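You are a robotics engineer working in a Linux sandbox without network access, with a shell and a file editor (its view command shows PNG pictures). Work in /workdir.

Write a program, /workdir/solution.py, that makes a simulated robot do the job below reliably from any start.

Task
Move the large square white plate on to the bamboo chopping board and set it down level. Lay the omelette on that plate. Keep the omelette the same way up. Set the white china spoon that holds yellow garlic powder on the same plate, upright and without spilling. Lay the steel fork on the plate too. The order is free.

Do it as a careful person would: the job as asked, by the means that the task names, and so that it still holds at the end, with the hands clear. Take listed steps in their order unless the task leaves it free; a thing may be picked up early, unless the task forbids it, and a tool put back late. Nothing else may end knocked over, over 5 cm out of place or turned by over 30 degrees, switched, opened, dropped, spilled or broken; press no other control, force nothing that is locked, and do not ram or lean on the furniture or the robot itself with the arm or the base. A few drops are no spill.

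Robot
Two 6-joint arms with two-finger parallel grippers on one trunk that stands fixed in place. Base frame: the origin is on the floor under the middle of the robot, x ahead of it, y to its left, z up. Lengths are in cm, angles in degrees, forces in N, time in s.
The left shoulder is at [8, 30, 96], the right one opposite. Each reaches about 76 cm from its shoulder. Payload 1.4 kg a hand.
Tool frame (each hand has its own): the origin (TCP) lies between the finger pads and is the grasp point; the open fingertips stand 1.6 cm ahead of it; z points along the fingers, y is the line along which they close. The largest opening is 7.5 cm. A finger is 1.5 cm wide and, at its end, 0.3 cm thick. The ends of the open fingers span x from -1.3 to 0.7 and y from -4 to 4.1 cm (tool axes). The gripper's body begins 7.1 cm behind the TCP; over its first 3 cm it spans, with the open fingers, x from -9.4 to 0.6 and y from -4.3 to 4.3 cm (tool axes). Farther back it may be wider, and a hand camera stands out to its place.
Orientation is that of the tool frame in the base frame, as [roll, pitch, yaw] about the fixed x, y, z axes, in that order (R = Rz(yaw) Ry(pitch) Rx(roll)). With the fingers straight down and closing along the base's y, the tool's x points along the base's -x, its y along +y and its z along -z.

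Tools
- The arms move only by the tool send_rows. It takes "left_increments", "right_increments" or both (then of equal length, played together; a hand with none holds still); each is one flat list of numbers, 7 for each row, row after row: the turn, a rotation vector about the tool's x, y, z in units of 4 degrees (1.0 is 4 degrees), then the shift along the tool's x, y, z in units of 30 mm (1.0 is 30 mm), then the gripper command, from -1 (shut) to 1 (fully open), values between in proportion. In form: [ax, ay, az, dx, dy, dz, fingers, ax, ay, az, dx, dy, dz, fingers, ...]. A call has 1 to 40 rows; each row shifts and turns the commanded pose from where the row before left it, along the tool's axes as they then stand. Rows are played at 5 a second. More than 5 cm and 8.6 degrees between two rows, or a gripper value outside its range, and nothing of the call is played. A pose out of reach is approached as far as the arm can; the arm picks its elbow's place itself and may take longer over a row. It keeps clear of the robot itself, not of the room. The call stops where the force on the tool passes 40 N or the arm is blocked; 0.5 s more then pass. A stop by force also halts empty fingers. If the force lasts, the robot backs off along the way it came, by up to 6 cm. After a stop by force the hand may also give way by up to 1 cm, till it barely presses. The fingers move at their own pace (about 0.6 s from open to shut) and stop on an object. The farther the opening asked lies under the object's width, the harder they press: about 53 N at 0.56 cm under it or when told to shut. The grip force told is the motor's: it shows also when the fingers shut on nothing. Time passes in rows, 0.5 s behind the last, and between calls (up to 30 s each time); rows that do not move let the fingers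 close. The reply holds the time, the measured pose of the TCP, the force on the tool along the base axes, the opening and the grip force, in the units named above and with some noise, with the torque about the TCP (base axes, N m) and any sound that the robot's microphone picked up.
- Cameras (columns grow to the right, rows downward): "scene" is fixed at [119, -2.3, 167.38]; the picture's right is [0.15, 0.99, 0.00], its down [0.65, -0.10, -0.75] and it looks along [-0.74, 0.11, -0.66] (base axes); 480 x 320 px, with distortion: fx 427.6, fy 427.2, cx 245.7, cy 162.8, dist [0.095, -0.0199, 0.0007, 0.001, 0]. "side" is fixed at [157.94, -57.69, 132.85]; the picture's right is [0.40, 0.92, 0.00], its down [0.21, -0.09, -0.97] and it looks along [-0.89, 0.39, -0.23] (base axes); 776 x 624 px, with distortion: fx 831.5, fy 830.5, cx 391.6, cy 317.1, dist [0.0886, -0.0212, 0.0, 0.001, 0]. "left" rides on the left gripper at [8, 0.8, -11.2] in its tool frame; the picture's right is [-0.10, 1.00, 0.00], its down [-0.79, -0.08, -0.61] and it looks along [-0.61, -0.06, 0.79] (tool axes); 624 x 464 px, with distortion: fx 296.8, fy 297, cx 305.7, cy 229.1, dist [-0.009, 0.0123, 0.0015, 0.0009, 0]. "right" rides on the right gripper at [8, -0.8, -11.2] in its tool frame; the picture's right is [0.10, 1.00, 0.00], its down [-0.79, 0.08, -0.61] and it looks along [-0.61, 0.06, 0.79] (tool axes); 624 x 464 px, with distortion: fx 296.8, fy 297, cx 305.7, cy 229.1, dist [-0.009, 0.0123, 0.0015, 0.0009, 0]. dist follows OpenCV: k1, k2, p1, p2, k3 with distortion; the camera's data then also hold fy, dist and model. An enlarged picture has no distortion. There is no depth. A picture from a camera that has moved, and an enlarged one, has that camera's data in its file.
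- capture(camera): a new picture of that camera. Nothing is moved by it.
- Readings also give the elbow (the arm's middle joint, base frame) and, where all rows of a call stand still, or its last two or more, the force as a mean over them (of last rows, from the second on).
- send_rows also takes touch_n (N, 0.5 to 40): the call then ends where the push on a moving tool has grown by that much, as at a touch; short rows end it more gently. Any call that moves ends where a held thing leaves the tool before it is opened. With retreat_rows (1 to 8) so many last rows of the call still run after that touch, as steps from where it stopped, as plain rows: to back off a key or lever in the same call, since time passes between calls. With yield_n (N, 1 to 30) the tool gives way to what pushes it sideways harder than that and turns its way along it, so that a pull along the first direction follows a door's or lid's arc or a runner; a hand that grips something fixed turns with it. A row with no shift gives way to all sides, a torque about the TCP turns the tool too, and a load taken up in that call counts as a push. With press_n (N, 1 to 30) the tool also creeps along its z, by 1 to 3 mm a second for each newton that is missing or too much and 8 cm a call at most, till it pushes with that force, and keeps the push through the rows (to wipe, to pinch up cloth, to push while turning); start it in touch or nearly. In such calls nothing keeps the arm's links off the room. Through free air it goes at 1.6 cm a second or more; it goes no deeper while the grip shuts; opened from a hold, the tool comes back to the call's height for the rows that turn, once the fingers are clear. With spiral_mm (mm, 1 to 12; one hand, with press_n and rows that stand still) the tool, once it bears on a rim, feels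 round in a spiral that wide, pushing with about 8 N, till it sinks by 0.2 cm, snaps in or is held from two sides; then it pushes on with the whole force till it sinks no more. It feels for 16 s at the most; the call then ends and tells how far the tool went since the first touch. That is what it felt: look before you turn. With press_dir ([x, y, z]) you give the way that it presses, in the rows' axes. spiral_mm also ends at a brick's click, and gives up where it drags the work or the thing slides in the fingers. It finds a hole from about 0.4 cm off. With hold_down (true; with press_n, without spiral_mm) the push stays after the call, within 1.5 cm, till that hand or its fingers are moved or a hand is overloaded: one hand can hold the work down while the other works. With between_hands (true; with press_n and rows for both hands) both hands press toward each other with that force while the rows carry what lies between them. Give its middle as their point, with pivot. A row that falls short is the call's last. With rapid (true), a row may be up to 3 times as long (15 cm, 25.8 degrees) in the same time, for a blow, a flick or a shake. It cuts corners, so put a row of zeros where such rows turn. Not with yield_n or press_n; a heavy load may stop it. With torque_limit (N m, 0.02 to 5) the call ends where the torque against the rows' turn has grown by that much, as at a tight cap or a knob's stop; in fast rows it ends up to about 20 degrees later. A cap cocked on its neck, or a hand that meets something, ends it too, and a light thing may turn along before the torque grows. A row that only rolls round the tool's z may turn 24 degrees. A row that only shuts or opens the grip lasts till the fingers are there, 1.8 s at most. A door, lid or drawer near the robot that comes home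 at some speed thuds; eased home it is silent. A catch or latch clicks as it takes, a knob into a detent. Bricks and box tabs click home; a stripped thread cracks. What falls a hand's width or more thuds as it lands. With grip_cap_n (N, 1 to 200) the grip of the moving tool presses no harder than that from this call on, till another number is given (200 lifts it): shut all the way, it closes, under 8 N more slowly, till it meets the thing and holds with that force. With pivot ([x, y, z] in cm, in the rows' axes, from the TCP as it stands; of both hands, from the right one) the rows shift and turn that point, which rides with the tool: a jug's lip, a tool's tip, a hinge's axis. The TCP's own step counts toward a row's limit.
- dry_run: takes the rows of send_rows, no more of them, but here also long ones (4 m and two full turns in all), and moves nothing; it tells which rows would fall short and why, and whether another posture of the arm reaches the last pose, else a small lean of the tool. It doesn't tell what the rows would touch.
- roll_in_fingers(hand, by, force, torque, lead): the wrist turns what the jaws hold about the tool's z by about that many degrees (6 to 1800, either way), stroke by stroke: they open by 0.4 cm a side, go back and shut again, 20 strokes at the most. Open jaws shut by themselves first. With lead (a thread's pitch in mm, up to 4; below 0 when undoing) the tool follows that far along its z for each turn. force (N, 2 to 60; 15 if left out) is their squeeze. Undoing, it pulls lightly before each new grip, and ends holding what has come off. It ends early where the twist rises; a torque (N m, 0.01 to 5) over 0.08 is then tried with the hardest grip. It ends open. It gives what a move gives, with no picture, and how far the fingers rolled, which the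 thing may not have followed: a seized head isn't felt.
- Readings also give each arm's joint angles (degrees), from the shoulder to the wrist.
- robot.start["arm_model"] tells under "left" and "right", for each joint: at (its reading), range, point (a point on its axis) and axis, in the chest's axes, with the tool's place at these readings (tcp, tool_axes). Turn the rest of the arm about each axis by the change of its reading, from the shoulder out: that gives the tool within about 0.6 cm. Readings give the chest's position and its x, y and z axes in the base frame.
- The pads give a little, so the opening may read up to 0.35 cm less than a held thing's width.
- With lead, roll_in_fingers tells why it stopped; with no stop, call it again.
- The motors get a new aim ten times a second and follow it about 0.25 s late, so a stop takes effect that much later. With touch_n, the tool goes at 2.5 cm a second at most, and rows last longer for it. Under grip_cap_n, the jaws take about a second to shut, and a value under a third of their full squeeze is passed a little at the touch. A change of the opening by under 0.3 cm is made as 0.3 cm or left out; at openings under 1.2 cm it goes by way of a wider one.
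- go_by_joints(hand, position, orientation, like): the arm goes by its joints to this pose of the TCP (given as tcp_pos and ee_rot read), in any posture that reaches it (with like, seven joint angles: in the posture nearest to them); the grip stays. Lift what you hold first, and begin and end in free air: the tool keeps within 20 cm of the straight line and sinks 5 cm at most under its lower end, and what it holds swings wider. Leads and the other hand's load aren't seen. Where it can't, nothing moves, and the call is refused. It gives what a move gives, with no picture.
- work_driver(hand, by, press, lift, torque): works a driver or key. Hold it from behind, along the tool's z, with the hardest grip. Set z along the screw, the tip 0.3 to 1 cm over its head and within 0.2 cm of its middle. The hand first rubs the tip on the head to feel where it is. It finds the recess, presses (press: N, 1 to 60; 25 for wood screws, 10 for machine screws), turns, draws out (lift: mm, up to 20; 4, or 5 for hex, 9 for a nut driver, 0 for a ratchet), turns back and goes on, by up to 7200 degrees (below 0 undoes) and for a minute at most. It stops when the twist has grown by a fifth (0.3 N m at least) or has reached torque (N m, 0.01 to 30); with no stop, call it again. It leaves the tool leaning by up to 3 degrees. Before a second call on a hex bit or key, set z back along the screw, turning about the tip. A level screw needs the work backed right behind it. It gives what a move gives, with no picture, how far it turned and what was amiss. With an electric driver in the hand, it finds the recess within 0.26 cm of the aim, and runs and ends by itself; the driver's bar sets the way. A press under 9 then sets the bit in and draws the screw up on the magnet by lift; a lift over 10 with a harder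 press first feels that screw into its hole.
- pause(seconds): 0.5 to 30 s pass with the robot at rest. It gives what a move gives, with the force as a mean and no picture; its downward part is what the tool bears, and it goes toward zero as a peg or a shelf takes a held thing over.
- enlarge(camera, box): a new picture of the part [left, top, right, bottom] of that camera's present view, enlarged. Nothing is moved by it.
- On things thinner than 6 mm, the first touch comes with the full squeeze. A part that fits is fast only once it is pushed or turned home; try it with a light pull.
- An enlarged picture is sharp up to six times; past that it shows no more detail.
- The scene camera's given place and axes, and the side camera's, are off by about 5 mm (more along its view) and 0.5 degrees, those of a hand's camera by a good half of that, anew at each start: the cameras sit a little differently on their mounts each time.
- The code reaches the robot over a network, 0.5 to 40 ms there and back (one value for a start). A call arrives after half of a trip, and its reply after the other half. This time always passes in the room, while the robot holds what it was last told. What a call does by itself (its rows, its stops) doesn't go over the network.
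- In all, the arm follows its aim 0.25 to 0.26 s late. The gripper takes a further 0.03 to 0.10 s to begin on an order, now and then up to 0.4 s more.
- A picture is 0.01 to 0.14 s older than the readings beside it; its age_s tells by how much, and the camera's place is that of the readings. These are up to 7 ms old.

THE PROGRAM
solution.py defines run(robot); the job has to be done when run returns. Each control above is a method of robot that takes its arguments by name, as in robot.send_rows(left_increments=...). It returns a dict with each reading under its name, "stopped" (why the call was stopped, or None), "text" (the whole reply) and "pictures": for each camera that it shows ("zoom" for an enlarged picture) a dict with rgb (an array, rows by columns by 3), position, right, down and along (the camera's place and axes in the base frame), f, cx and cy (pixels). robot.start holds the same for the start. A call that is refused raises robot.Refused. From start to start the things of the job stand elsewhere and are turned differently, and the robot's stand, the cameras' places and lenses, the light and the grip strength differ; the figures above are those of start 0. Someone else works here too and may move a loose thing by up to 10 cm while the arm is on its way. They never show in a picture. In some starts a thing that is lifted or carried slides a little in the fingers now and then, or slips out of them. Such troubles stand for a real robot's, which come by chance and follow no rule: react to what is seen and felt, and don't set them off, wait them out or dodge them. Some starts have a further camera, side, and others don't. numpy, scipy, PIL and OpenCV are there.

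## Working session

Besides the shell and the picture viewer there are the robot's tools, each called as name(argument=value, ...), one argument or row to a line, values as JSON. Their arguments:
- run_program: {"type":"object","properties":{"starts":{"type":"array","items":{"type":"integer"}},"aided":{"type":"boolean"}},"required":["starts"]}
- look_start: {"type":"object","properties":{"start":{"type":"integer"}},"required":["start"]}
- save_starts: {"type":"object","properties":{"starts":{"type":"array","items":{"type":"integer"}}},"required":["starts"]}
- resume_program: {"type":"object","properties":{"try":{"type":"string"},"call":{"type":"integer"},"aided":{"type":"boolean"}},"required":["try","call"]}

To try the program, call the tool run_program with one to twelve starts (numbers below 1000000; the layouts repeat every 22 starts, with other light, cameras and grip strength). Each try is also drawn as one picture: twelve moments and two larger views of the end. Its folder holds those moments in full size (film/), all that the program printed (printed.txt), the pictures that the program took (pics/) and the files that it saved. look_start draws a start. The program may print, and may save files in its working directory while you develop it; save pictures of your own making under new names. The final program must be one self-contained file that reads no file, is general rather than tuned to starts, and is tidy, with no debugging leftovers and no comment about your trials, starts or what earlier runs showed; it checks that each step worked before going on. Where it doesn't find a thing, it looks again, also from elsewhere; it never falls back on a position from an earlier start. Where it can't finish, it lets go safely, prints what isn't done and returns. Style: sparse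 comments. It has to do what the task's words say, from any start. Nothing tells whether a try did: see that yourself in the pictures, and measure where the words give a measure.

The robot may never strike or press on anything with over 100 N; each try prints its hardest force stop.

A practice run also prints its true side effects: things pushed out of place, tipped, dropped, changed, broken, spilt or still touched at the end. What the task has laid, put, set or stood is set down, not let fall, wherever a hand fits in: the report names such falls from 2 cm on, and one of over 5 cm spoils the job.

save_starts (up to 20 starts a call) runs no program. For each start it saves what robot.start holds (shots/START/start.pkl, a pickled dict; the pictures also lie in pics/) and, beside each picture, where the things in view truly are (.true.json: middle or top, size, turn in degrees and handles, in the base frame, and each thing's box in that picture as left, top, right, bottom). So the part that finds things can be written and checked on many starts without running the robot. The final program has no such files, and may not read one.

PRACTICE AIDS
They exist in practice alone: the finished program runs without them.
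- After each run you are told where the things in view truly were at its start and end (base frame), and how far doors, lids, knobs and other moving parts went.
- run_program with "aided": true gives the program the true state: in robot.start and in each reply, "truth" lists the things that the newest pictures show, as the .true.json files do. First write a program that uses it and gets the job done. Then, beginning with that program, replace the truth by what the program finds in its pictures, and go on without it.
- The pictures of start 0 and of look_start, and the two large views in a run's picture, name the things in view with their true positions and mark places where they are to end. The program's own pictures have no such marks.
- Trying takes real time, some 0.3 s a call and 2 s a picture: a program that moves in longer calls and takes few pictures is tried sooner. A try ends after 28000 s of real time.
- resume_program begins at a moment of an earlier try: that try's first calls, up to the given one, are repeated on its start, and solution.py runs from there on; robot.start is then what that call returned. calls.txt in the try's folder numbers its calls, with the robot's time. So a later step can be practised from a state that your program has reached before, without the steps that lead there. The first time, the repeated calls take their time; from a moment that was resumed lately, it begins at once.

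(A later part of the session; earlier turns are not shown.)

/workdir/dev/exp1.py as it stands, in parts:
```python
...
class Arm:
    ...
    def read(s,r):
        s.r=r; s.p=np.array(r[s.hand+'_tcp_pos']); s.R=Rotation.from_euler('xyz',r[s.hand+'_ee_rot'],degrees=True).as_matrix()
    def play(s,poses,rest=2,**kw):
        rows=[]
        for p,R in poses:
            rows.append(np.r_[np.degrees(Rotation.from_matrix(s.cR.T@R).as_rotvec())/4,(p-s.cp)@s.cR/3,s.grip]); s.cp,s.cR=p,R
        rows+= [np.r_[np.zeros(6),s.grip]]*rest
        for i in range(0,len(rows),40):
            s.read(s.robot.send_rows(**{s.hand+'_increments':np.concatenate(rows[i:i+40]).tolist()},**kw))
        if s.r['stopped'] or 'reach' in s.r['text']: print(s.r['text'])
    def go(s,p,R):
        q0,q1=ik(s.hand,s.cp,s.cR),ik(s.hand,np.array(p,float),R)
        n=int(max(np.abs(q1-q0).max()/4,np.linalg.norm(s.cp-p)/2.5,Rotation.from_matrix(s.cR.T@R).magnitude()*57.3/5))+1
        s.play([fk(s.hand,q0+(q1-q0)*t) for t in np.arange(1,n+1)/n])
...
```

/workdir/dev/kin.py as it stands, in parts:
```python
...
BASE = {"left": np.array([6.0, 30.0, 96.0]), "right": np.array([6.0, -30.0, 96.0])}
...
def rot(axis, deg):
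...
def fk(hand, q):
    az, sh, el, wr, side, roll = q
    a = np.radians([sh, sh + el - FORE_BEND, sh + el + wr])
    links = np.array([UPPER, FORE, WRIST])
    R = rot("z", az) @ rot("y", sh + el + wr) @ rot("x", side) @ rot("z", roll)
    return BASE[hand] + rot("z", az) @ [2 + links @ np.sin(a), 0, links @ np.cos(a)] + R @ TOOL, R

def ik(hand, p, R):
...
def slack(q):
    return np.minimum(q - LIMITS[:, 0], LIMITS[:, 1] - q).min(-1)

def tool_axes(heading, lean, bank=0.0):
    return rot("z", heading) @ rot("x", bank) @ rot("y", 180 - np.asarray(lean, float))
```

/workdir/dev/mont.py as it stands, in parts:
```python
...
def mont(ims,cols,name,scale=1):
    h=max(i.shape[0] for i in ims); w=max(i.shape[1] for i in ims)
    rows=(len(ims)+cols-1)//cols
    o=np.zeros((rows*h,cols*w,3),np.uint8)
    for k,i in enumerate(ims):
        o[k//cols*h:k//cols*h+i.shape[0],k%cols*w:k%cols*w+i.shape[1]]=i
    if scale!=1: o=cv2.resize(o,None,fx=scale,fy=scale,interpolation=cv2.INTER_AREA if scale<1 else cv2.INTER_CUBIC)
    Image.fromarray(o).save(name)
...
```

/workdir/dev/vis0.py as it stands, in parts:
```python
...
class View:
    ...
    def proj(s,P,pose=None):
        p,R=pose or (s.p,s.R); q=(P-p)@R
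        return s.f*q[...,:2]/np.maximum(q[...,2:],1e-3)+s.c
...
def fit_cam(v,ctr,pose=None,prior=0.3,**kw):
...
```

```bash
cd /workdir; cat > dev/v3.py <<'E'
import sys,pickle; sys.path.insert(0,'dev')
from kin import *; from mont import mont; from vis0 import *
np.set_printoptions(precision=2,suppress=True,linewidth=170)
L=pickle.load(open(sys.argv[1]+'/log.pkl','rb'))['log']
D=[]
for e in L:
    v=View(e['pic']); pose,r,(X,m,n)=fit_cam(v,np.array([49,13.]))
    k=np.abs(r.fun[:-3])<1
    D.append((e,v,pose,X[k],m[k],n[k],ik('left',e['p'],e['R'])))
def model(x,e,v,q):
    p0,R0=fk('left',q); a=np.radians([q[1],q[1]+q[2]-13.76,q[1]+q[2]+q[3]])
    t5=np.sin(a[2]); t4=np.sin(a[1]); t2=np.sin(a[0])
    sag=np.array([0,x[18]*t2+x[19]*t4,x[20]*t4,x[21]*t5,0,0])
    p,R=fk('left',q+x[:6]+sag)
    B=Rotation.from_rotvec(x[12:15],degrees=True).as_matrix(); p=BASE['left']+B@(p-BASE['left'])+x[15:18]; R=B@R
    R=R@Rotation.from_rotvec(x[6:9],degrees=True).as_matrix(); p=p+R@x[9:12]
    return p+R@(R0.T@(v.p-p0)),R@R0.T@v.R
for name,sel in dict(j=range(6),t=range(6,12),jt=range(12),tb=range(6,18),jtb=range(18),all=range(22),jcam=[0,1,2,3,4,5,9,10,11],jcams=[0,1,2,3,4,5,9,10,11,18,19,20,21]).items():
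    sel=list(sel)
    def full(y): x=np.zeros(22); x[sel]=y; return x
    def res(y): return np.concatenate([((v.proj(X,model(full(y),e,v,q))-m)*n).sum(1) for e,v,pose,X,m,n,q in D]+[y*1.])
    r=least_squares(res,np.zeros(len(sel)))
    E=[]
    for e,v,pose,X,m,n,q in D:
        p,R=model(full(r.x),e,v,q); T=e['R'].T@(v.p-e['p']); T=v.R.T@(e['p']-v.p)
        E.append(np.r_[(p+R@T)-(pose[0]+pose[1]@T),np.degrees(Rotation.from_matrix(R@pose[1].T).as_rotvec())])
    print(name,'rms px %.2f'%r.fun.std(),r.x,'\n     tcp err',np.std(E,0))
    if name=='jtb': print(np.array(E))
E
python3 dev/v3.py runs/004_start0
```

```text
j rms px 2.35 [-1.6  -1.27  1.22 -3.   -1.27  1.17] 
     tcp err [0.3  0.16 0.17 0.17 0.19 0.13]
t rms px 6.38 [-2.01 -2.99  1.15 -0.38 -1.33 -0.26] 
     tcp err [0.44 0.3  0.22 2.14 0.3  0.27]
jt rms px 1.46 [-0.99 -1.5   2.36 -3.78 -1.23  0.72  0.12 -0.8   0.75  0.06 -0.43 -0.32] 
     tcp err [0.14 0.19 0.2  0.38 0.34 0.14]
tb rms px 3.66 [-1.14 -1.24  2.02  0.28 -0.84 -0.55 -1.1  -2.62 -0.14  1.14 -0.24 -2.17] 
     tcp err [0.24 0.37 0.37 1.4  0.23 0.19]
jtb rms px 0.80 [-0.4   0.57 -1.34 -2.25 -1.25  0.79  0.11 -0.46  0.81 -0.26 -0.27 -0.31  0.25 -0.29 -0.4  -1.09  0.05 -0.56] 
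     tcp err [0.13 0.13 0.07 0.26 0.25 0.14]
[[ 0.12  0.06 -0.04  0.14  0.05 -0.13]
 [-0.05 -0.15  0.03  0.4   0.01 -0.16]
 [ 0.02 -0.04  0.02  0.38  0.09  0.04]
 [ 0.08 -0.07  0.01  0.56 -0.05  0.13]
 [-0.06 -0.16  0.05  0.21  0.14 -0.22]
 [ 0.01  0.06  0.02  0.03  0.17  0.02]
 [ 0.21  0.26  0.23 -0.32  0.78 -0.25]
 [ 0.17 -0.01  0.06 -0.11  0.41 -0.25]
 [ 0.07  0.13 -0.02 -0.4   0.25 -0.05]
 [-0.16 -0.28 -0.03  0.34 -0.22  0.06]
 [-0.03 -0.12 -0.04  0.31 -0.13  0.15]
 [-0.06 -0.2   0.05  0.3   0.03 -0.18]
 [-0.07 -0.09 -0.06  0.37 -0.24  0.18]
 [ 0.29  0.05  0.06  0.19  0.16 -0.13]
 [ 0.29  0.05 -0.01  0.24 -0.05 -0.09]]
all rms px 0.69 [-0.4   0.42  1.16 -3.25 -1.34  0.8   0.03 -0.21  0.82 -0.26 -0.28 -0.23 -0.05 -0.24 -0.4  -0.81 -0.09 -0.45  1.18 -1.54 -0.55  0.1 ] 
     tcp err [0.1  0.08 0.08 0.17 0.22 0.16]
jcam rms px 1.65 [-0.79 -2.44  3.63 -4.71 -0.98  1.66 -0.11 -0.54 -0.3 ] 
     tcp err [0.1  0.15 0.23 0.1  0.16 0.13]
jcams rms px 1.03 [-1.1  -3.33  7.21 -5.24 -1.31  1.41 -0.15 -0.47 -0.27  2.25 -0.39 -2.88  0.16] 
     tcp err [0.11 0.16 0.15 0.13 0.32 0.15]
```

```bash
cd /workdir; cat > dev/v4.py <<'E'
import sys,pickle; sys.path.insert(0,'dev')
from kin import *; from mont import mont; from vis0 import *
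np.set_printoptions(precision=2,suppress=True,linewidth=170)
for s in range(0,40,2):
    st=pickle.load(open(f'shots/{s}/start.pkl','rb'))
    o=[]
    for h in ('left','right'):
        c=st['pictures'][h]; v=View(c)
        R=Rotation.from_euler('xyz',st[h+'_ee_rot'],degrees=True).as_matrix(); p=np.array(st[h+'_tcp_pos'])
        cam=(v.p-p)@R; sg=1 if h=='left' else -1
        tips=[]
        for y in(-3.85,3.85):
            u=v.proj(p+R@[0.3,y,1.6]); x0,y0=int(u[0])-25,int(u[1])-25
            w=v.lum[y0:y0+60,x0:x0+50]; m=w<(np.percentile(w,80)+np.percentile(w,5))/2
            lab,n=ndimage.label(m); 
            k=np.bincount(lab[-1][lab[-1]>0]).argmax() if (lab[-1]>0).any() else 0
            ys,xs=np.nonzero(lab==k); t=ys.min(); uu=np.array([xs[ys<=t+2].mean()+x0,t+y0])
            d=R.T@v.R@np.r_[(uu-v.c)/v.f,1]
            tips.append((d*(1.6+11.2)/d[2])[:2])
        o+=[h,cam-[8,0.8*sg,-11.2],np.mean(tips,0)+[8,0.8*sg],'w %.2f'%(tips[1][1]-tips[0][1])]
    print(s,*o,round(c['f']),c['rgb'].shape[:2])
E
python3 dev/v4.py
```

```text
0 left [ 0.16 -0.02  0.02] [0.76 0.33] w 7.92 right [-0.18  0.06  0.05] [ 0.69 -0.31] w 7.66 297 (464, 624)
2 left [-0.08  0.06  0.02] [ 0.97 -0.07] w 7.79 right [ 0.05 -0.18  0.09] [ 0.61 -0.1 ] w 7.73 297 (464, 624)
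4 left [-0.01  0.1   0.05] [0.5  0.38] w 7.98 right [-0.04 -0.11  0.06] [ 0.24 -0.08] w 8.15 297 (464, 624)
6 left [ 0.05 -0.12  0.04] [0.6  0.13] w 7.83 right [0.04 0.14 0.08] [ 0.57 -0.28] w 8.03 297 (464, 624)
8 left [ 0.13 -0.03  0.04] [0.97 0.06] w 7.85 right [-0.16  0.07  0.06] [0.29 0.03] w 7.72 297 (464, 624)
10 left [-0.01 -0.15  0.01] [0.52 0.03] w 7.77 right [0.09 0.11 0.08] [0.66 0.24] w 7.84 297 (464, 624)
12 left [0.15 0.03 0.04] [ 0.87 -0.17] w 7.96 right [-0.2  -0.02  0.09] [ 1.11 -0.09] w 8.04 297 (464, 624)
14 left [ 0.11 -0.04  0.05] [0.52 0.35] w 7.99 right [-0.14  0.09  0.11] [ 0.43 -0.02] w 7.69 297 (464, 624)
16 left [-0.14  0.05 -0.01] [ 0.49 -0.2 ] w 7.81 right [ 0.15 -0.11  0.06] [ 0.68 -0.01] w 7.73 297 (464, 624)
18 left [0.18 0.01 0.02] [0.42 0.35] w 7.73 right [-0.18  0.06  0.08] [ 0.81 -0.24] w 8.05 297 (464, 624)
20 left [-0.01  0.1   0.03] [ 0.43 -0.17] w 7.84 right [-0.02 -0.14  0.1 ] [0.37 0.32] w 7.83 297 (464, 624)
22 left [-0.06  0.04  0.02] [0.66 0.06] w 8.23 right [ 0.12 -0.14  0.08] [ 0.48 -0.09] w 7.68 297 (464, 624)
24 left [-0.13 -0.05  0.02] [ 1.04 -0.24] w 7.69 right [ 0.2  -0.03  0.07] [0.38 0.11] w 8.11 297 (464, 624)
26 left [-0.01  0.05  0.04] [ 0.74 -0.22] w 7.96 right [-0.02 -0.11  0.1 ] [ 0.69 -0.15] w 7.69 297 (464, 624)
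28 left [-0.05  0.08  0.02] [0.35 0.02] w 7.83 right [ 0.07 -0.14  0.09] [0.78 0.16] w 7.65 297 (464, 624)
30 left [-0.06 -0.11  0.04] [ 0.35 -0.16] w 8.09 right [0.16 0.08 0.08] [0.77 0.15] w 7.97 297 (464, 624)
32 left [-0.04  0.09  0.03] [ 0.29 -0.07] w 8.15 right [-0.01 -0.16  0.1 ] [0.96 0.01] w 8.19 297 (464, 624)
34 left [0.03 0.1  0.01] [ 0.75 -0.09] w 8.07 right [-0.08 -0.09  0.06] [ 1.56 -0.33] w 7.46 297 (464, 624)
36 left [-0.04  0.06  0.03] [ 0.34 -0.06] w 7.98 right [ 0.04 -0.11  0.05] [ 0.45 -0.04] w 7.83 297 (464, 624)
38 left [-0.04 -0.17 -0.02] [ 0.58 -0.19] w 7.75 right [0.09 0.18 0.04] [ 0.47 -0.07] w 7.81 297 (464, 624)
```

```bash
cd /workdir; python3 - <<'E'
s=open('dev/exp1.py').read()
open('dev/arm0.py','w').write(s[:s.index('def run')])
E
cat > dev/exp2.py <<'E'
def zoom(robot,pic,cam,P,rad):
    R=np.array([pic['right'],pic['down'],pic['along']]); q=R@(np.array(P)-pic['position'])
    u=pic['f']*q[:2]/q[2]+[pic['cx'],pic['cy']]; r=pic['f']*rad/q[2]; H,W=pic['rgb'].shape[:2]
    b=[int(max(u[0]-r,0)),int(max(u[1]-r*H/W,0)),int(min(u[0]+r,W)),int(min(u[1]+r*H/W,H))]
    return robot.enlarge(camera=cam,box=b)['pictures']['zoom']
def run(robot):
    a=Arm(robot,'right'); l=Arm(robot,'left'); out={}
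    side=robot.start['pictures']['side']; scene=robot.start['pictures']['scene']
    for n,P,r in(('spoon',[57.9,30.4,91.4],9),('om',[46.5,33,91],9),('fork',[35.4,42.6,91],12),('plate',[50,-12,93],17),('board',[49,13,91],20)):
        out[n+'_scene']=zoom(robot,scene,'scene',P,r); out[n+'_side']=zoom(robot,side,'side',P,r)
    a.go(np.array([32,-40,112.]),tool_axes(0,35))
    P=np.array([38,-12,125.])
    for k,(roll,g) in enumerate(((0,1),(90,1),(90,-0.6))):
        R=tool_axes(69,90)@rot('z',roll); q=ik('right',P,R); print(q)
        if slack(q)<2: R=tool_axes(69,90)@rot('z',-roll); q=ik('right',P,R); print(q)
        a.grip=g; a.go(P,R); a.play([],4)
        out[f'g{k}']=dict(zoom(robot,side,'side',P-R[:,2]*9,17),tp=a.p,tR=a.R)
        out[f'gz{k}']=dict(zoom(robot,side,'side',P-R[:,2]*3,9),tp=a.p,tR=a.R)
    # low views with the left camera
    l.go(np.array([30,24,108.]),tool_axes(-30,30))
    for k,(p,hd,ln) in enumerate((([42,8,101],-70,45),([50,22,100],-90,0),([55,25,100],0,35),([50,40,100],0,15))):
        R=tool_axes(hd,ln); q=ik('left',np.array(p,float),R); print(q)
        if slack(q)<2: continue
        l.go(np.array(p,float),R); out[f'l{k}']=robot.capture(camera='left')['pictures']['left']
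    pickle.dump(out,open('log.pkl','wb'))
E
cat dev/kin.py dev/arm0.py dev/exp2.py > solution.py
```

```text
(no output)
```

run_program(
  starts=[0],
)

```text
start 0: the program ran to its end; ended at 31 s after 30 calls; force stops 0; side effects: none; picture: runs/005_start0/film.png
truly, at the start (base frame, cm): square dinner plate middle [50.0, -12.0, 93.1], turned -90.0 degrees; chopping board top [50.7, 10.5, 91.7], turned 0.0 degrees; omelette middle [46.5, 33.0, 91.0]; china garlic spoon middle [57.9, 30.4, 91.4], turned 100.0 degrees; fork middle [35.4, 42.6, 91.1], turned 83.0 degrees; bamboo chopping board middle [49.0, 13.0, 90.9], turned 0.0 degrees; kitchen scale tare button middle [39.4, -17.5, 91.9], slid to -0.0 (shut 0.0, open 0.2); kitchen scale middle [48.0, -12.0, 90.9], turned -90.0 degrees
truly, at the end (base frame, cm): square dinner plate middle [50.0, -12.0, 93.1], turned -90.0 degrees; chopping board top [50.7, 10.5, 91.7], turned 0.0 degrees; omelette middle [46.5, 33.0, 91.0]; china garlic spoon middle [57.9, 30.4, 91.4], turned 100.0 degrees; fork middle [35.4, 42.6, 91.1], turned 83.0 degrees; china salt spoon middle [73.5, 46.9, 91.6], turned -57.0 degrees; bamboo chopping board middle [49.0, 13.0, 90.9], turned 0.0 degrees; mushroom slice middle [75.9, 53.6, 95.5], turned -180.0 degrees; mushroom slice middle [76.7, 53.4, 96.2], turned -27.0 degrees; mushroom slice middle [75.8, 56.9, 95.3], turned -144.0 degrees; mushroom slice middle [78.4, 52.9, 95.2], turned -15.0 degrees; mushroom slice middle [76.6, 57.5, 95.9], turned 174.0 degrees; glass mushroom bowl middle [77.7, 55.1, 93.0], turned -90.0 degrees; kitchen scale middle [48.0, -12.0, 90.9], turned -90.0 degrees; flat woven place mat middle [82.9, 30.2, 90.1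], its own corners [[62.0, 47.5, 90.1], [74.6, 4.3, 90.1], [103.6, 12.8, 90.1], [91.0, 56.0, 90.1]], 100% lying open; square cheese bowl middle [91.5, 49.7, 93.0], turned -86.0 degrees
truly, parts that move: kitchen scale tare button slides from 0 (shut) to 2 (open) mm: -0 at the start, -0 to -0 on the way, -0 at the end; top right island drawer slides from 0 (shut) to 475 (open) mm: 0 at the start, 0 to 0 on the way, 0 at the end
[  5.45 -15.73 101.03   4.71 -63.55   0.  ]
[  1.72  -9.33 106.38  -7.04 -67.28  90.  ]
[  1.72  -9.33 106.38  -7.04 -67.28  90.  ]
[-22.78   9.73  94.11  41.97  31.26  37.38]
[-15.74  57.34  13.76 108.9    0.    74.26]
[-6.62 27.19 70.35 47.64 -3.79 -5.43]
[12.82 41.47 42.43 81.46  3.29 12.4 ]
```

```bash
cd /workdir; cat > dev/v5.py <<'E'
import sys,pickle; sys.path.insert(0,'dev')
from kin import *; from mont import mont; from vis0 import *
o=pickle.load(open('runs/005_start0/log.pkl','rb'))
def rect(v,O,ex,ey,xr,yr,s):
    X,Y=np.meshgrid(np.arange(xr[0],xr[1],1/s),np.arange(yr[0],yr[1],1/s))
    u=v.proj(O+X[...,None]*ex+Y[...,None]*ey).astype(np.float32)
    im=cv2.remap(v.rgb,u[...,0],u[...,1],cv2.INTER_CUBIC)
    im=(255*(im/255.)**0.55).astype(np.uint8)
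    for x in range(int(np.ceil(xr[0])),int(xr[1])+1):
        for y in range(int(np.ceil(yr[0])),int(yr[1])+1):
            cv2.circle(im,(int((x-xr[0])*s),int((y-yr[0])*s)),2 if x%5==0 and y%5==0 else 1,(255,0,0) if x==0 or y==0 else (0,0,255),-1)
    return im
if __name__=='__main__':
  ims=[]
  g=o['g0']; ims.append(rect(View(g),g['tp'],g['tR'][:,2],g['tR'][:,0],(-26,4),(-12,12),25))
  g=o['g1']; ims.append(rect(View(g),g['tp'],g['tR'][:,2],g['tR'][:,1],(-26,4),(-12,12),25))
  g=o['gz0']; ims.append(rect(View(g),g['tp'],g['tR'][:,2],g['tR'][:,0],(-11,4),(-8,4),50))
  g=o['gz2']; ims.append(rect(View(g),g['tp'],g['tR'][:,2],g['tR'][:,1],(-11,4),(-6,6),50))
  mont(ims,2,'viz/a.png')
E
python3 dev/v5.py
```

```text
(no output)
```

View /workdir/viz/a.png

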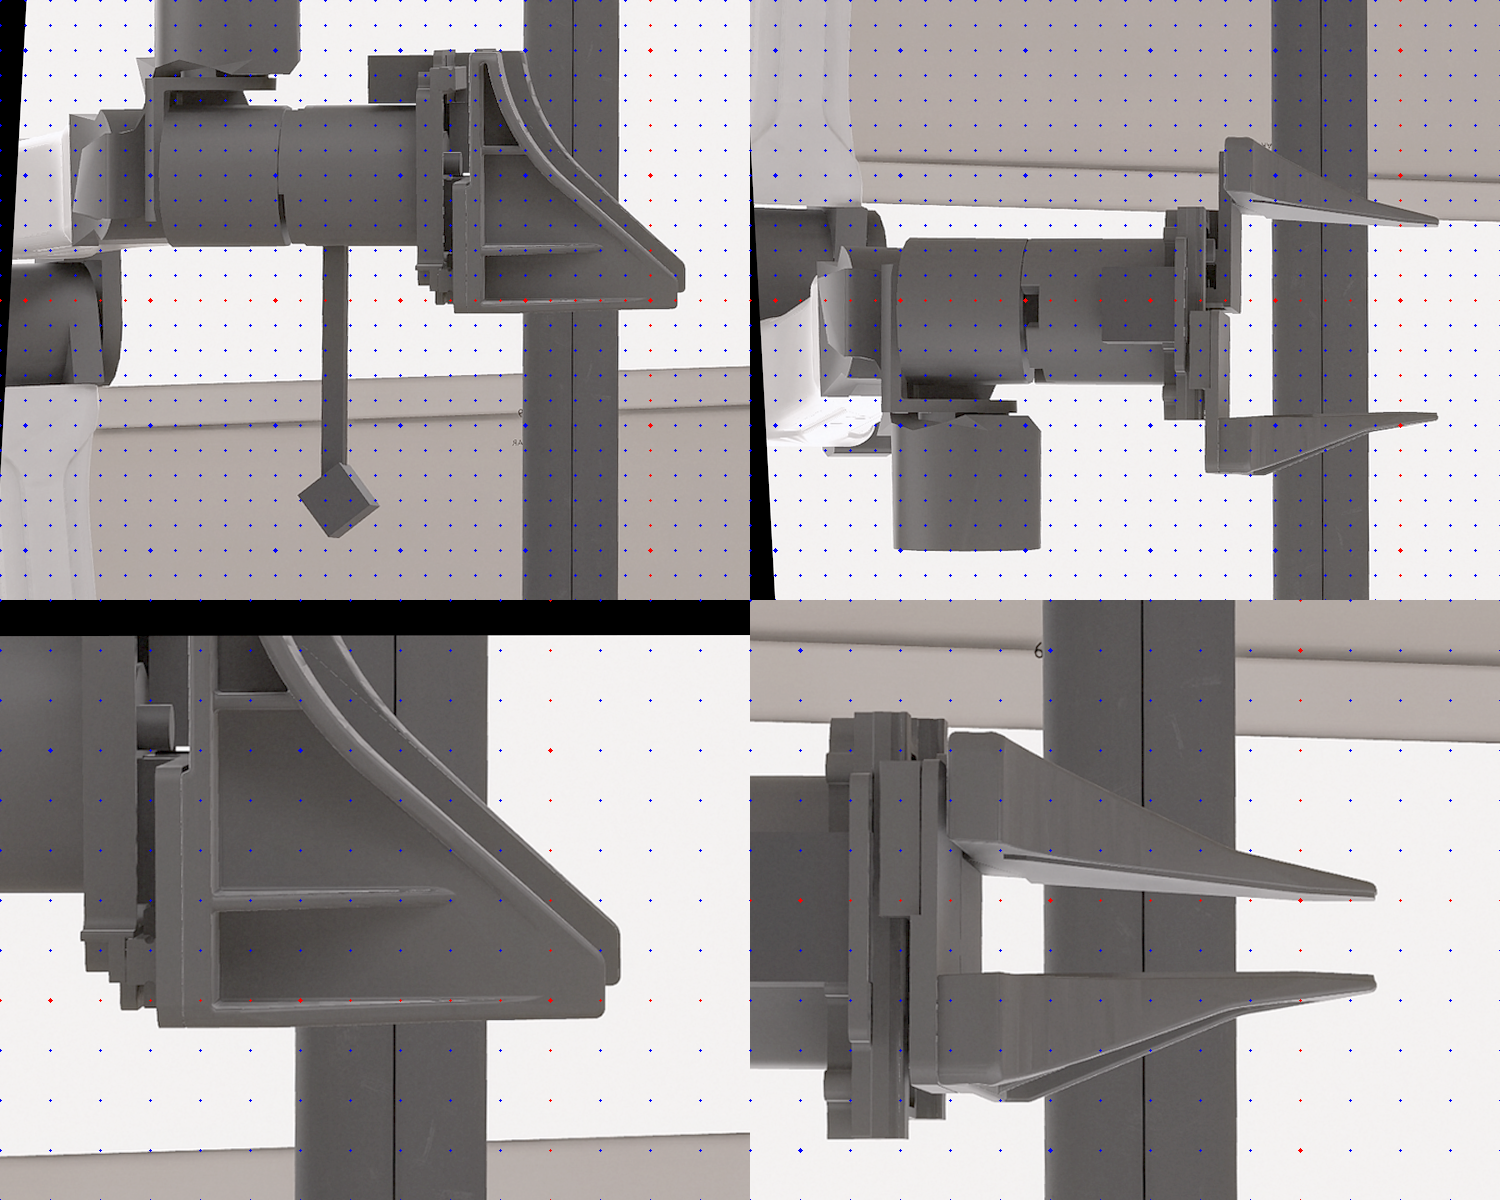

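```bash
cd /workdir; cat > dev/v6.py <<'E'
import sys,pickle; sys.path.insert(0,'dev')
from kin import *; from mont import mont; from vis0 import *
np.set_printoptions(precision=2,suppress=True,linewidth=170)
o=pickle.load(open('runs/005_start0/log.pkl','rb'))
def rect(v,O,ex,ey,xr,yr,s,gam=1.6):
    X,Y=np.meshgrid(np.arange(xr[0],xr[1],1/s),np.arange(yr[0],yr[1],1/s))
    u=v.proj(O+X[...,None]*ex+Y[...,None]*ey).astype(np.float32)
    im=cv2.remap(v.rgb,u[...,0],u[...,1],cv2.INTER_CUBIC)
    im=(255*(im/255.)**gam).astype(np.uint8)
    for x in range(int(np.ceil(xr[0])),int(xr[1])+1):
        for y in range(int(np.ceil(yr[0])),int(yr[1])+1):
            cv2.circle(im,(int((x-xr[0])*s),int((y-yr[0])*s)),2 if x%5==0 and y%5==0 else 1,(255,0,0) if x==0 or y==0 else (0,0,255),-1)
    return im
poses={}
for c in('scene','side'):
    v=View(o['board_'+c]); pose,r,_=fit_cam(v,np.array([49,13.]),prior=1.5); poses[c]=pose; print(c,np.degrees(r.x[:3]),r.x[3:],np.median(np.abs(r.fun)))
def V(n,c):
    v=View(o[n+'_'+c]); v.p,v.R=poses[c]; return v
def ax(y): return rot('z',y)[:,0],-rot('z',y)[:,1]
if __name__=='__main__':
  ims=[rect(V('spoon','scene'),np.array([57.9,30.4,91.7]),*ax(100),(-6,6),(-3,3),62),
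  rect(V('spoon','side'),np.array([57.9,30.4,90]),ax(100)[0],np.array([0,0,-1.]),(-6,6),(-4,2),62),
  rect(V('om','scene'),np.array([46.5,33,91.3]),*ax(22),(-7.5,7.5),(-3.7,3.7),50),
  rect(V('fork','side'),np.array([35.4,42.6,90]),ax(83)[0],np.array([0,0,-1.]),(-10.5,10.5),(-5,5),36),
  rect(V('fork','scene'),np.array([35.4,42.6,90.8]),*ax(83),(-10.5,10.5),(-5,5),36),
  rect(V('om','side'),np.array([46.5,33,90]),ax(60)[0],np.array([0,0,-1.]),(-7.5,7.5),(-4.7,2.7),50),
  ]
  a=rect(V('plate','scene'),np.array([50,-12,94.3]),*ax(90),(-15,15),(-15,15),25)
  b=rect(V('plate','side'),np.array([50,-12,94.3]),*ax(90),(-15,15),(-15,15),25)
  ims+=[a[:372],b[:372],a[372:744],b[372:744]]
  ims=[i[:372,:744] for i in ims]
  mont(ims,2,'viz/a.png',0.9)
  mont([o[k]['rgb'] for k in('l0','l2','l3')],3,'viz/b.png',0.8)
E
python3 dev/v6.py
```

```text
scene [-0.08  0.75 -0.02] [-0.39 -0.7  -0.27] 0.10583171727431732
side [-0.09 -0.15 -0.11] [0.13 0.08 0.25] 0.0662419459095537
```

View /workdir/viz/a.png

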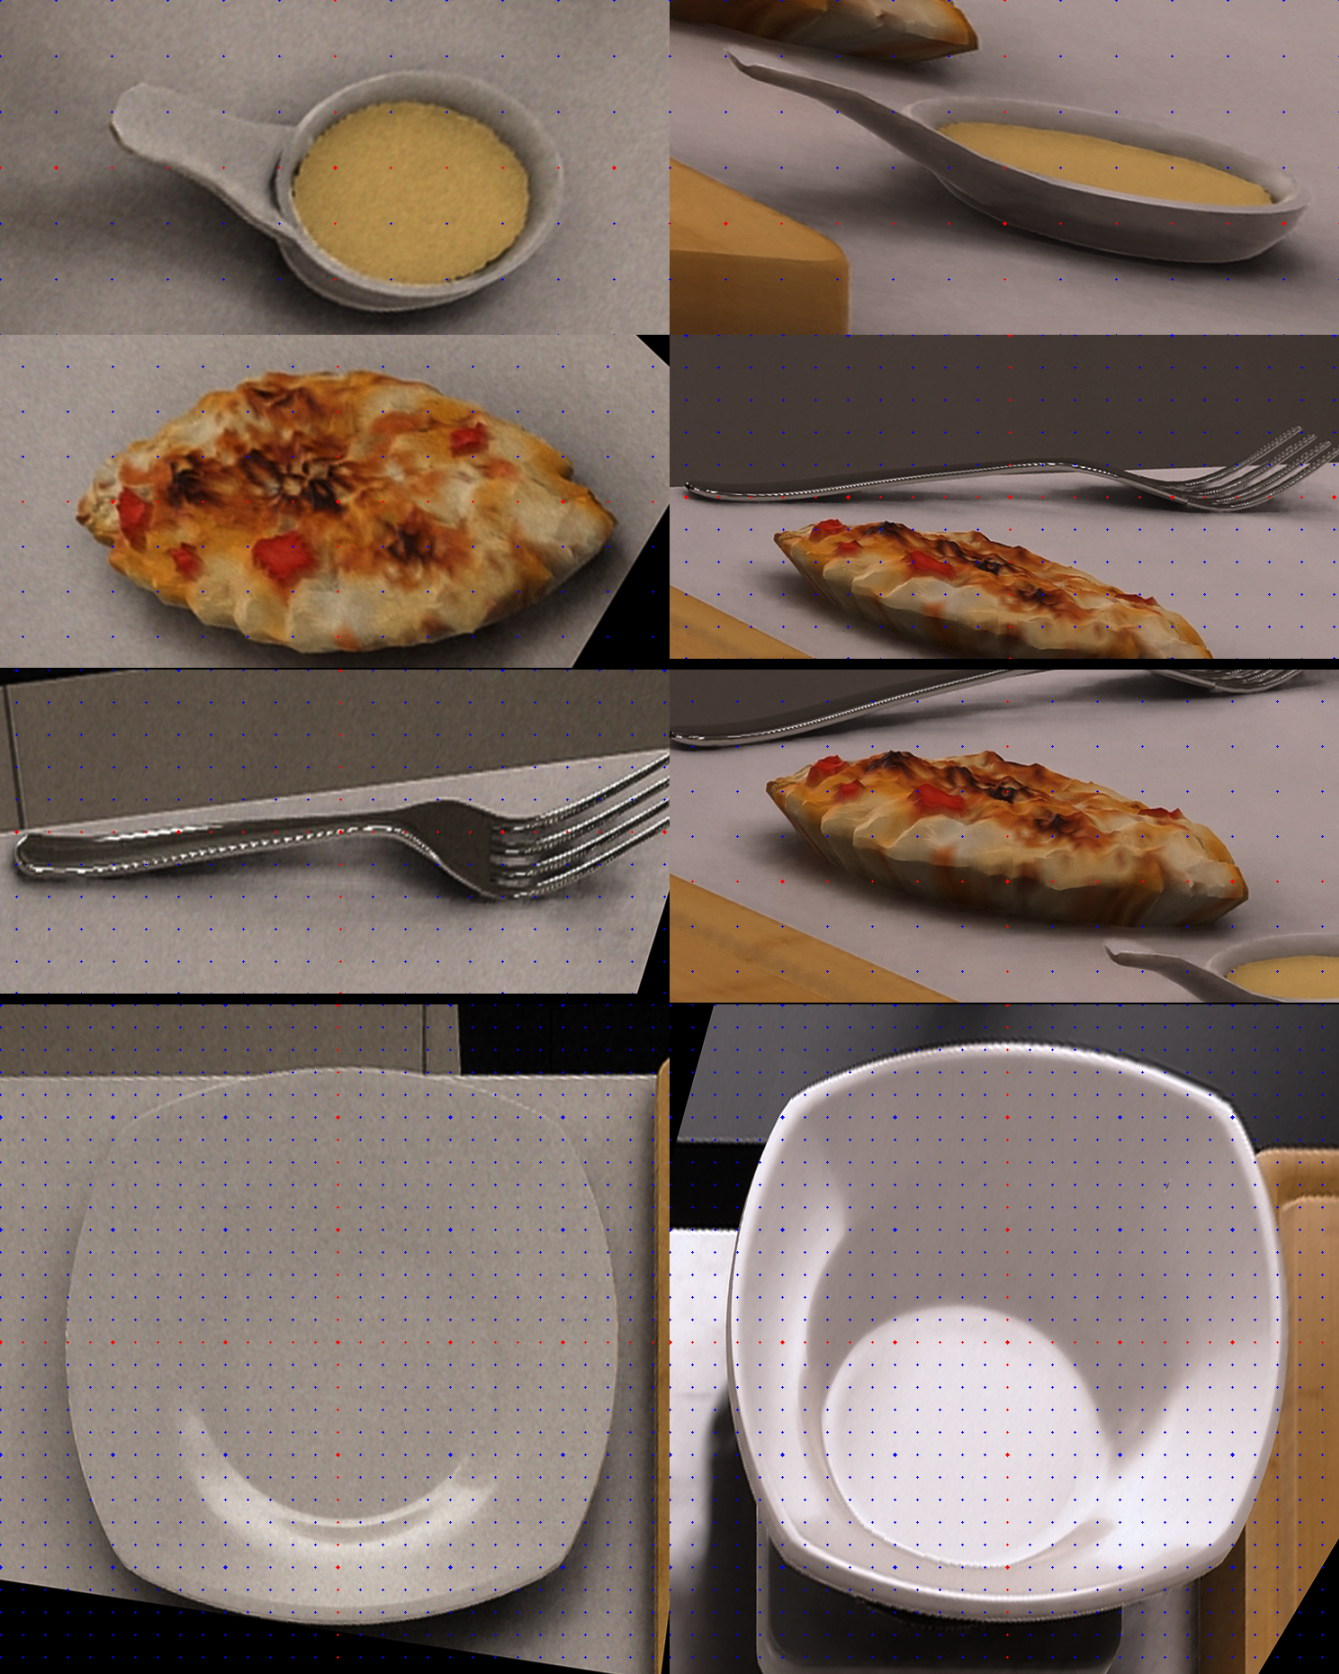

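View /workdir/viz/b.png

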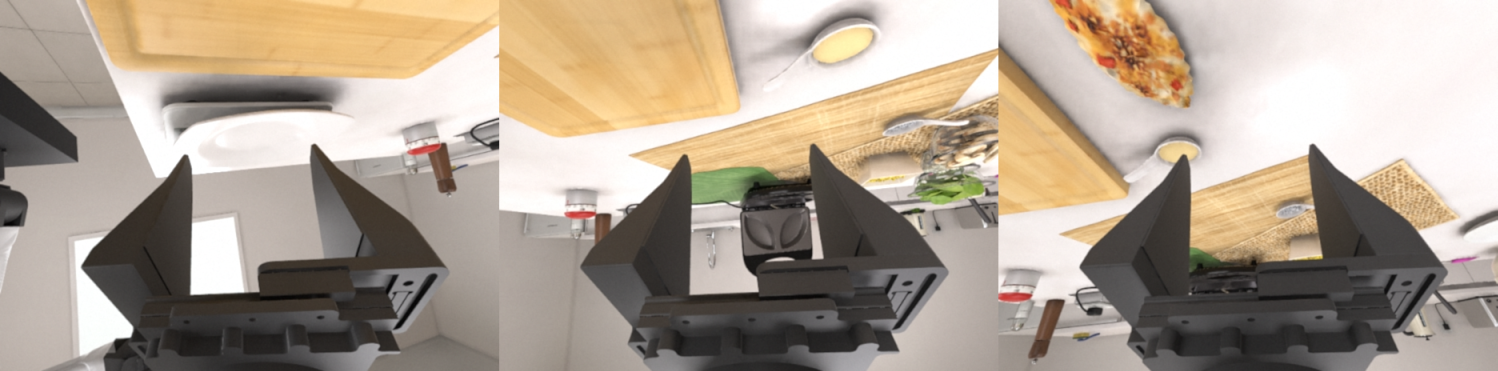

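```bash
cd /workdir; cat > dev/exp3.py <<'E'
def run(robot):
    rng=np.random.default_rng(int(abs(robot.start['pictures']['scene']['position'][0])*100))
    B=[t for t in robot.start['truth'] if t['name']=='bamboo chopping board'][0]['centre']
    cs=np.array([[-1,-1],[1,-1],[1,1],[-1,1]])*[14.9,10.6]+B[:2]
    O=np.concatenate([np.linspace(cs[i],cs[(i+1)%4],10) for i in range(4)]); O=np.c_[O,np.full(40,91.7)]
    log=[]
    for hand,sg in (('left',1),('right',-1)):
        a=Arm(robot,hand); c=robot.start['pictures'][hand]
        cp=(c['position']-a.p)@a.R; cR=a.R.T@np.array([c['right'],c['down'],c['along']]).T
        home=np.array([27,30.*sg,106]),tool_axes(0,20)
        if a.p[2]<95: a.go(a.p+[-3,0,11],a.R)
        a.go(*home)
        P=[]
        while len(P)<22:
            p=rng.uniform([25,-30 if sg<0 else 5,100],[60,10 if sg<0 else 55,112]); R=tool_axes(rng.uniform(-120,120),rng.uniform(-20,40),rng.uniform(-15,15))
            if sg<0 and len(P)%2: R=tool_axes(rng.uniform(20,90),rng.uniform(60,80))@rot('z',rng.choice([-90,90]))
            q=ik(hand,p,R)
            if slack(q)<5 or (p+R@cp)[2]<102 or (p+R@[-9,4,-7])[2]<99 or (p+R@[-9,-4,-7])[2]<99 or (p+R@cp)[0]<18: continue
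            u=(O-(p+R@cp))@(R@cR); z=u[:,2]; u=u[:,:2]/z[:,None]
            vis=(z>0)&(np.abs(u[:,0])<1)&(u[:,1]>-0.75)&(u[:,1]<0.15)
            if vis.mean()<0.7: continue
            P.append((p,R,q))
        cur=ik(hand,*home)
        while P:
            k=np.argmin([np.abs(x[2]-cur).max() for x in P]); p,R,q=P.pop(k)
            if min(fk(hand,cur+(q-cur)*t)[0][2] for t in np.linspace(0,1,9))<99: continue
            cur=q; a.go(p,R)
            pic=robot.capture(camera=hand)['pictures'][hand]
            log.append(dict(hand=hand,p=a.p,R=a.R,cp=a.cp,cR=a.cR,pic=pic,r={k:v for k,v in a.r.items() if k!='pictures'}))
        a.go(*home)
        log.append(dict(hand=hand,tips=robot.enlarge(camera=hand,box=[200,130,420,290])['pictures']['zoom'],p=a.p,R=a.R))
    pickle.dump(dict(log=log,start=robot.start,B=B),open('log.pkl','wb'))
E
cat dev/kin.py dev/arm0.py dev/exp3.py > solution.py
```

```text
(no output)
```

run_program(
  starts=[0,2,4,12,19],
  aided=true,
)

```text
start 0: the program ran to its end; ended at 129 s after 95 calls; force stops 0; side effects: none; picture: runs/006_start0/film.png
truly, at the start (base frame, cm): square dinner plate middle [50.0, -12.0, 93.1], turned -90.0 degrees; chopping board top [50.7, 10.5, 91.7], turned 0.0 degrees; omelette middle [46.5, 33.0, 91.0]; china garlic spoon middle [57.9, 30.4, 91.4], turned 100.0 degrees; fork middle [35.4, 42.6, 91.1], turned 83.0 degrees; bamboo chopping board middle [49.0, 13.0, 90.9], turned 0.0 degrees; kitchen scale tare button middle [39.4, -17.5, 91.9], slid to -0.0 (shut 0.0, open 0.2); kitchen scale middle [48.0, -12.0, 90.9], turned -90.0 degrees
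truly, at the end (base frame, cm): square dinner plate middle [50.0, -12.0, 93.1], turned -90.0 degrees; chopping board top [50.7, 10.5, 91.7], turned 0.0 degrees; omelette middle [46.5, 33.0, 91.0]; china garlic spoon middle [57.9, 30.4, 91.4], turned 100.0 degrees; fork middle [35.4, 42.6, 91.1], turned 83.0 degrees; kitchen scale tare button middle [39.4, -17.5, 91.9], slid to -0.0 (shut 0.0, open 0.2); kitchen scale middle [48.0, -12.0, 90.9], turned -90.0 degrees; bamboo chopping board middle [49.0, 13.0, 90.9], turned 0.0 degrees; top right island drawer middle [57.7, -18.0, 77.9], slid to 0.0 (shut 0.0, open 47.5)
truly, parts that move: kitchen scale tare button slides from 0 (shut) to 2 (open) mm: -0 at the start, -0 to -0 on the way, -0 at the end; top right island drawer slides from 0 (shut) to 475 (open) mm: 0 at the start, 0 to 0 on the way, 0 at the end; second right island drawer slides from 0 (shut) to 475 (open) mm: 0 at the start, 0 to 0 on the way, 0 at the end; dial turns from 0 (shut) to 355 (open) degrees: 0 at the start, 0 to 0 on the way, 0 at the end

start 2: the program ran to its end; ended at 118 s after 82 calls; force stops 0; side effects: none; picture: runs/006_start2/film.png
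truly, at the start (base frame, cm): square dinner plate middle [50.0, -12.0, 93.1], turned -90.0 degrees; chopping board top [50.7, 10.5, 91.7], turned 0.0 degrees; omelette middle [46.5, 33.0, 91.0]; china garlic spoon middle [54.1, 41.5, 91.4], turned 93.0 degrees; fork middle [38.3, 38.6, 91.1], turned -132.0 degrees; bamboo chopping board middle [49.0, 13.0, 90.9], turned 0.0 degrees; kitchen scale tare button middle [39.4, -17.5, 91.9], slid to -0.0 (shut 0.0, open 0.2); kitchen scale middle [48.0, -12.0, 90.9], turned -90.0 degrees
truly, at the end (base frame, cm): square dinner plate middle [50.0, -12.0, 93.1], turned -90.0 degrees; chopping board top [50.7, 10.5, 91.7], turned 0.0 degrees; omelette middle [46.5, 33.0, 91.0]; china garlic spoon middle [54.1, 41.5, 91.4], turned 93.0 degrees; fork middle [38.3, 38.6, 91.1], turned -132.0 degrees; kitchen scale tare button middle [39.4, -17.5, 91.9], slid to -0.0 (shut 0.0, open 0.2); kitchen scale middle [48.0, -12.0, 90.9], turned -90.0 degrees; bamboo chopping board middle [49.0, 13.0, 90.9], turned 0.0 degrees; top right island drawer middle [57.7, -18.0, 77.9], slid to 0.0 (shut 0.0, open 47.5)
truly, parts that move: kitchen scale tare button slides from 0 (shut) to 2 (open) mm: -0 at the start, -0 to -0 on the way, -0 at the end; top right island drawer slides from 0 (shut) to 475 (open) mm: 0 at the start, 0 to 0 on the way, 0 at the end; second right island drawer slides from 0 (shut) to 475 (open) mm: 0 at the start, 0 to 0 on the way, 0 at the end

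start 4: the program ran to its end; ended at 136 s after 96 calls; force stops 0; side effects: none; picture: runs/006_start4/film.png
truly, at the start (base frame, cm): square dinner plate middle [55.0, -7.0, 93.1], turned -90.0 degrees; chopping board top [55.7, 15.5, 91.7], turned 0.0 degrees; omelette middle [51.5, 38.0, 91.0]; china garlic spoon middle [61.9, 47.1, 91.4], turned 97.0 degrees; fork middle [46.0, 55.9, 91.1], turned -74.0 degrees; kitchen scale tare button middle [44.4, -12.5, 91.9], slid to -0.0 (shut 0.0, open 0.2); bamboo chopping board middle [54.0, 18.0, 90.9], turned 0.0 degrees; kitchen scale middle [53.0, -7.0, 90.9], turned -90.0 degrees; top right island drawer middle [62.7, -13.0, 77.9], slid to 0.0 (shut 0.0, open 47.5); island cupboard door middle [42.9, 44.9, 51.0], turned to 0.0 degrees (shut 0.0, open 108.0); second right island drawer middle [62.7, -13.0, 63.5], slid to 0.0 (shut 0.0, open 47.5)
truly, at the end (base frame, cm): square dinner plate middle [55.0, -7.0, 93.1], turned -90.0 degrees; chopping board top [55.7, 15.5, 91.7], turned 0.0 degrees; omelette middle [51.5, 38.0, 91.0]; china garlic spoon middle [61.9, 47.1, 91.4], turned 97.0 degrees; fork middle [46.0, 55.9, 91.1], turned -74.0 degrees; kitchen scale tare button middle [44.4, -12.5, 91.9], slid to -0.0 (shut 0.0, open 0.2); bamboo chopping board middle [54.0, 18.0, 90.9], turned 0.0 degrees; kitchen scale middle [53.0, -7.0, 90.9], turned -90.0 degrees
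truly, parts that move: kitchen scale tare button slides from 0 (shut) to 2 (open) mm: -0 at the start, -0 to -0 on the way, -0 at the end; top right island drawer slides from 0 (shut) to 475 (open) mm: 0 at the start, 0 to 0 on the way, 0 at the end; island cupboard door turns from 0 (shut) to 108 (open) degrees: 0 at the start, 0 to 0 on the way, 0 at the end; second right island drawer slides from 0 (shut) to 475 (open) mm: 0 at the start, 0 to 0 on the way, 0 at the end

start 12: the program ran to its end; ended at 137 s after 95 calls; force stops 0; side effects: none; picture: runs/006_start12/film.png
truly, at the start (base frame, cm): square dinner plate middle [50.0, -22.0, 93.1], turned -90.0 degrees; chopping board top [50.7, 0.5, 91.7], turned 0.0 degrees; omelette middle [46.5, 23.0, 91.0]; china garlic spoon middle [56.9, 20.2, 91.4], turned -170.0 degrees; fork middle [43.2, 34.4, 91.1], turned 64.0 degrees; kitchen scale tare button middle [39.4, -27.5, 91.9], slid to -0.0 (shut 0.0, open 0.2); bamboo chopping board middle [49.0, 3.0, 90.9], turned 0.0 degrees; kitchen scale middle [48.0, -22.0, 90.9], turned -90.0 degrees
truly, at the end (base frame, cm): square dinner plate middle [50.0, -22.0, 93.1], turned -90.0 degrees; chopping board top [50.7, 0.5, 91.7], turned 0.0 degrees; omelette middle [46.5, 23.0, 91.0]; china garlic spoon middle [56.9, 20.2, 91.4], turned -170.0 degrees; fork middle [43.2, 34.4, 91.1], turned 64.0 degrees; kitchen scale tare button middle [39.4, -27.5, 91.9], slid to -0.0 (shut 0.0, open 0.2); kitchen scale middle [48.0, -22.0, 90.9], turned -90.0 degrees; bamboo chopping board middle [49.0, 3.0, 90.9], turned 0.0 degrees; top right island drawer middle [57.7, -28.0, 77.9], slid to 0.0 (shut 0.0, open 47.5)
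truly, parts that move: kitchen scale tare button slides from 0 (shut) to 2 (open) mm: -0 at the start, -0 to -0 on the way, -0 at the end; top right island drawer slides from 0 (shut) to 475 (open) mm: 0 at the start, 0 to 0 on the way, 0 at the end; second right island drawer slides from 0 (shut) to 475 (open) mm: 0 at the start, 0 to 0 on the way, 0 at the end

start 19: the program ran to its end; ended at 130 s after 94 calls; force stops 0; side effects: none; picture: runs/006_start19/film.png
truly, at the start (base frame, cm): square dinner plate middle [50.0, -12.0, 93.1], turned -90.0 degrees; chopping board top [50.7, 10.5, 91.7], turned 0.0 degrees; omelette middle [46.5, 33.0, 91.0]; china garlic spoon middle [54.8, 28.7, 91.4], turned 168.0 degrees; fork middle [43.4, 39.2, 91.1], turned -180.0 degrees; bamboo chopping board middle [49.0, 13.0, 90.9], turned 0.0 degrees; kitchen scale tare button middle [39.4, -17.5, 91.9], slid to -0.0 (shut 0.0, open 0.2); kitchen scale middle [48.0, -12.0, 90.9], turned -90.0 degrees
truly, at the end (base frame, cm): square dinner plate middle [50.0, -12.0, 93.1], turned -90.0 degrees; chopping board top [50.7, 10.5, 91.7], turned 0.0 degrees; omelette middle [46.5, 33.0, 91.0]; china garlic spoon middle [54.8, 28.7, 91.4], turned 168.0 degrees; fork middle [43.4, 39.2, 91.1], turned -180.0 degrees; kitchen scale tare button middle [39.4, -17.5, 91.9], slid to -0.0 (shut 0.0, open 0.2); kitchen scale middle [48.0, -12.0, 90.9], turned -90.0 degrees; bamboo chopping board middle [49.0, 13.0, 90.9], turned 0.0 degrees; top right island drawer middle [57.7, -18.0, 77.9], slid to 0.0 (shut 0.0, open 47.5)
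truly, parts that move: kitchen scale tare button slides from 0 (shut) to 2 (open) mm: -0 at the start, -0 to -0 on the way, -0 at the end; top right island drawer slides from 0 (shut) to 475 (open) mm: 0 at the start, 0 to 0 on the way, 0 at the end
```

```bash
ls /workdir/runs
```

```text
003_start0
004_start0
005_start0
006_start0
006_start12
006_start19
006_start2
006_start4
```

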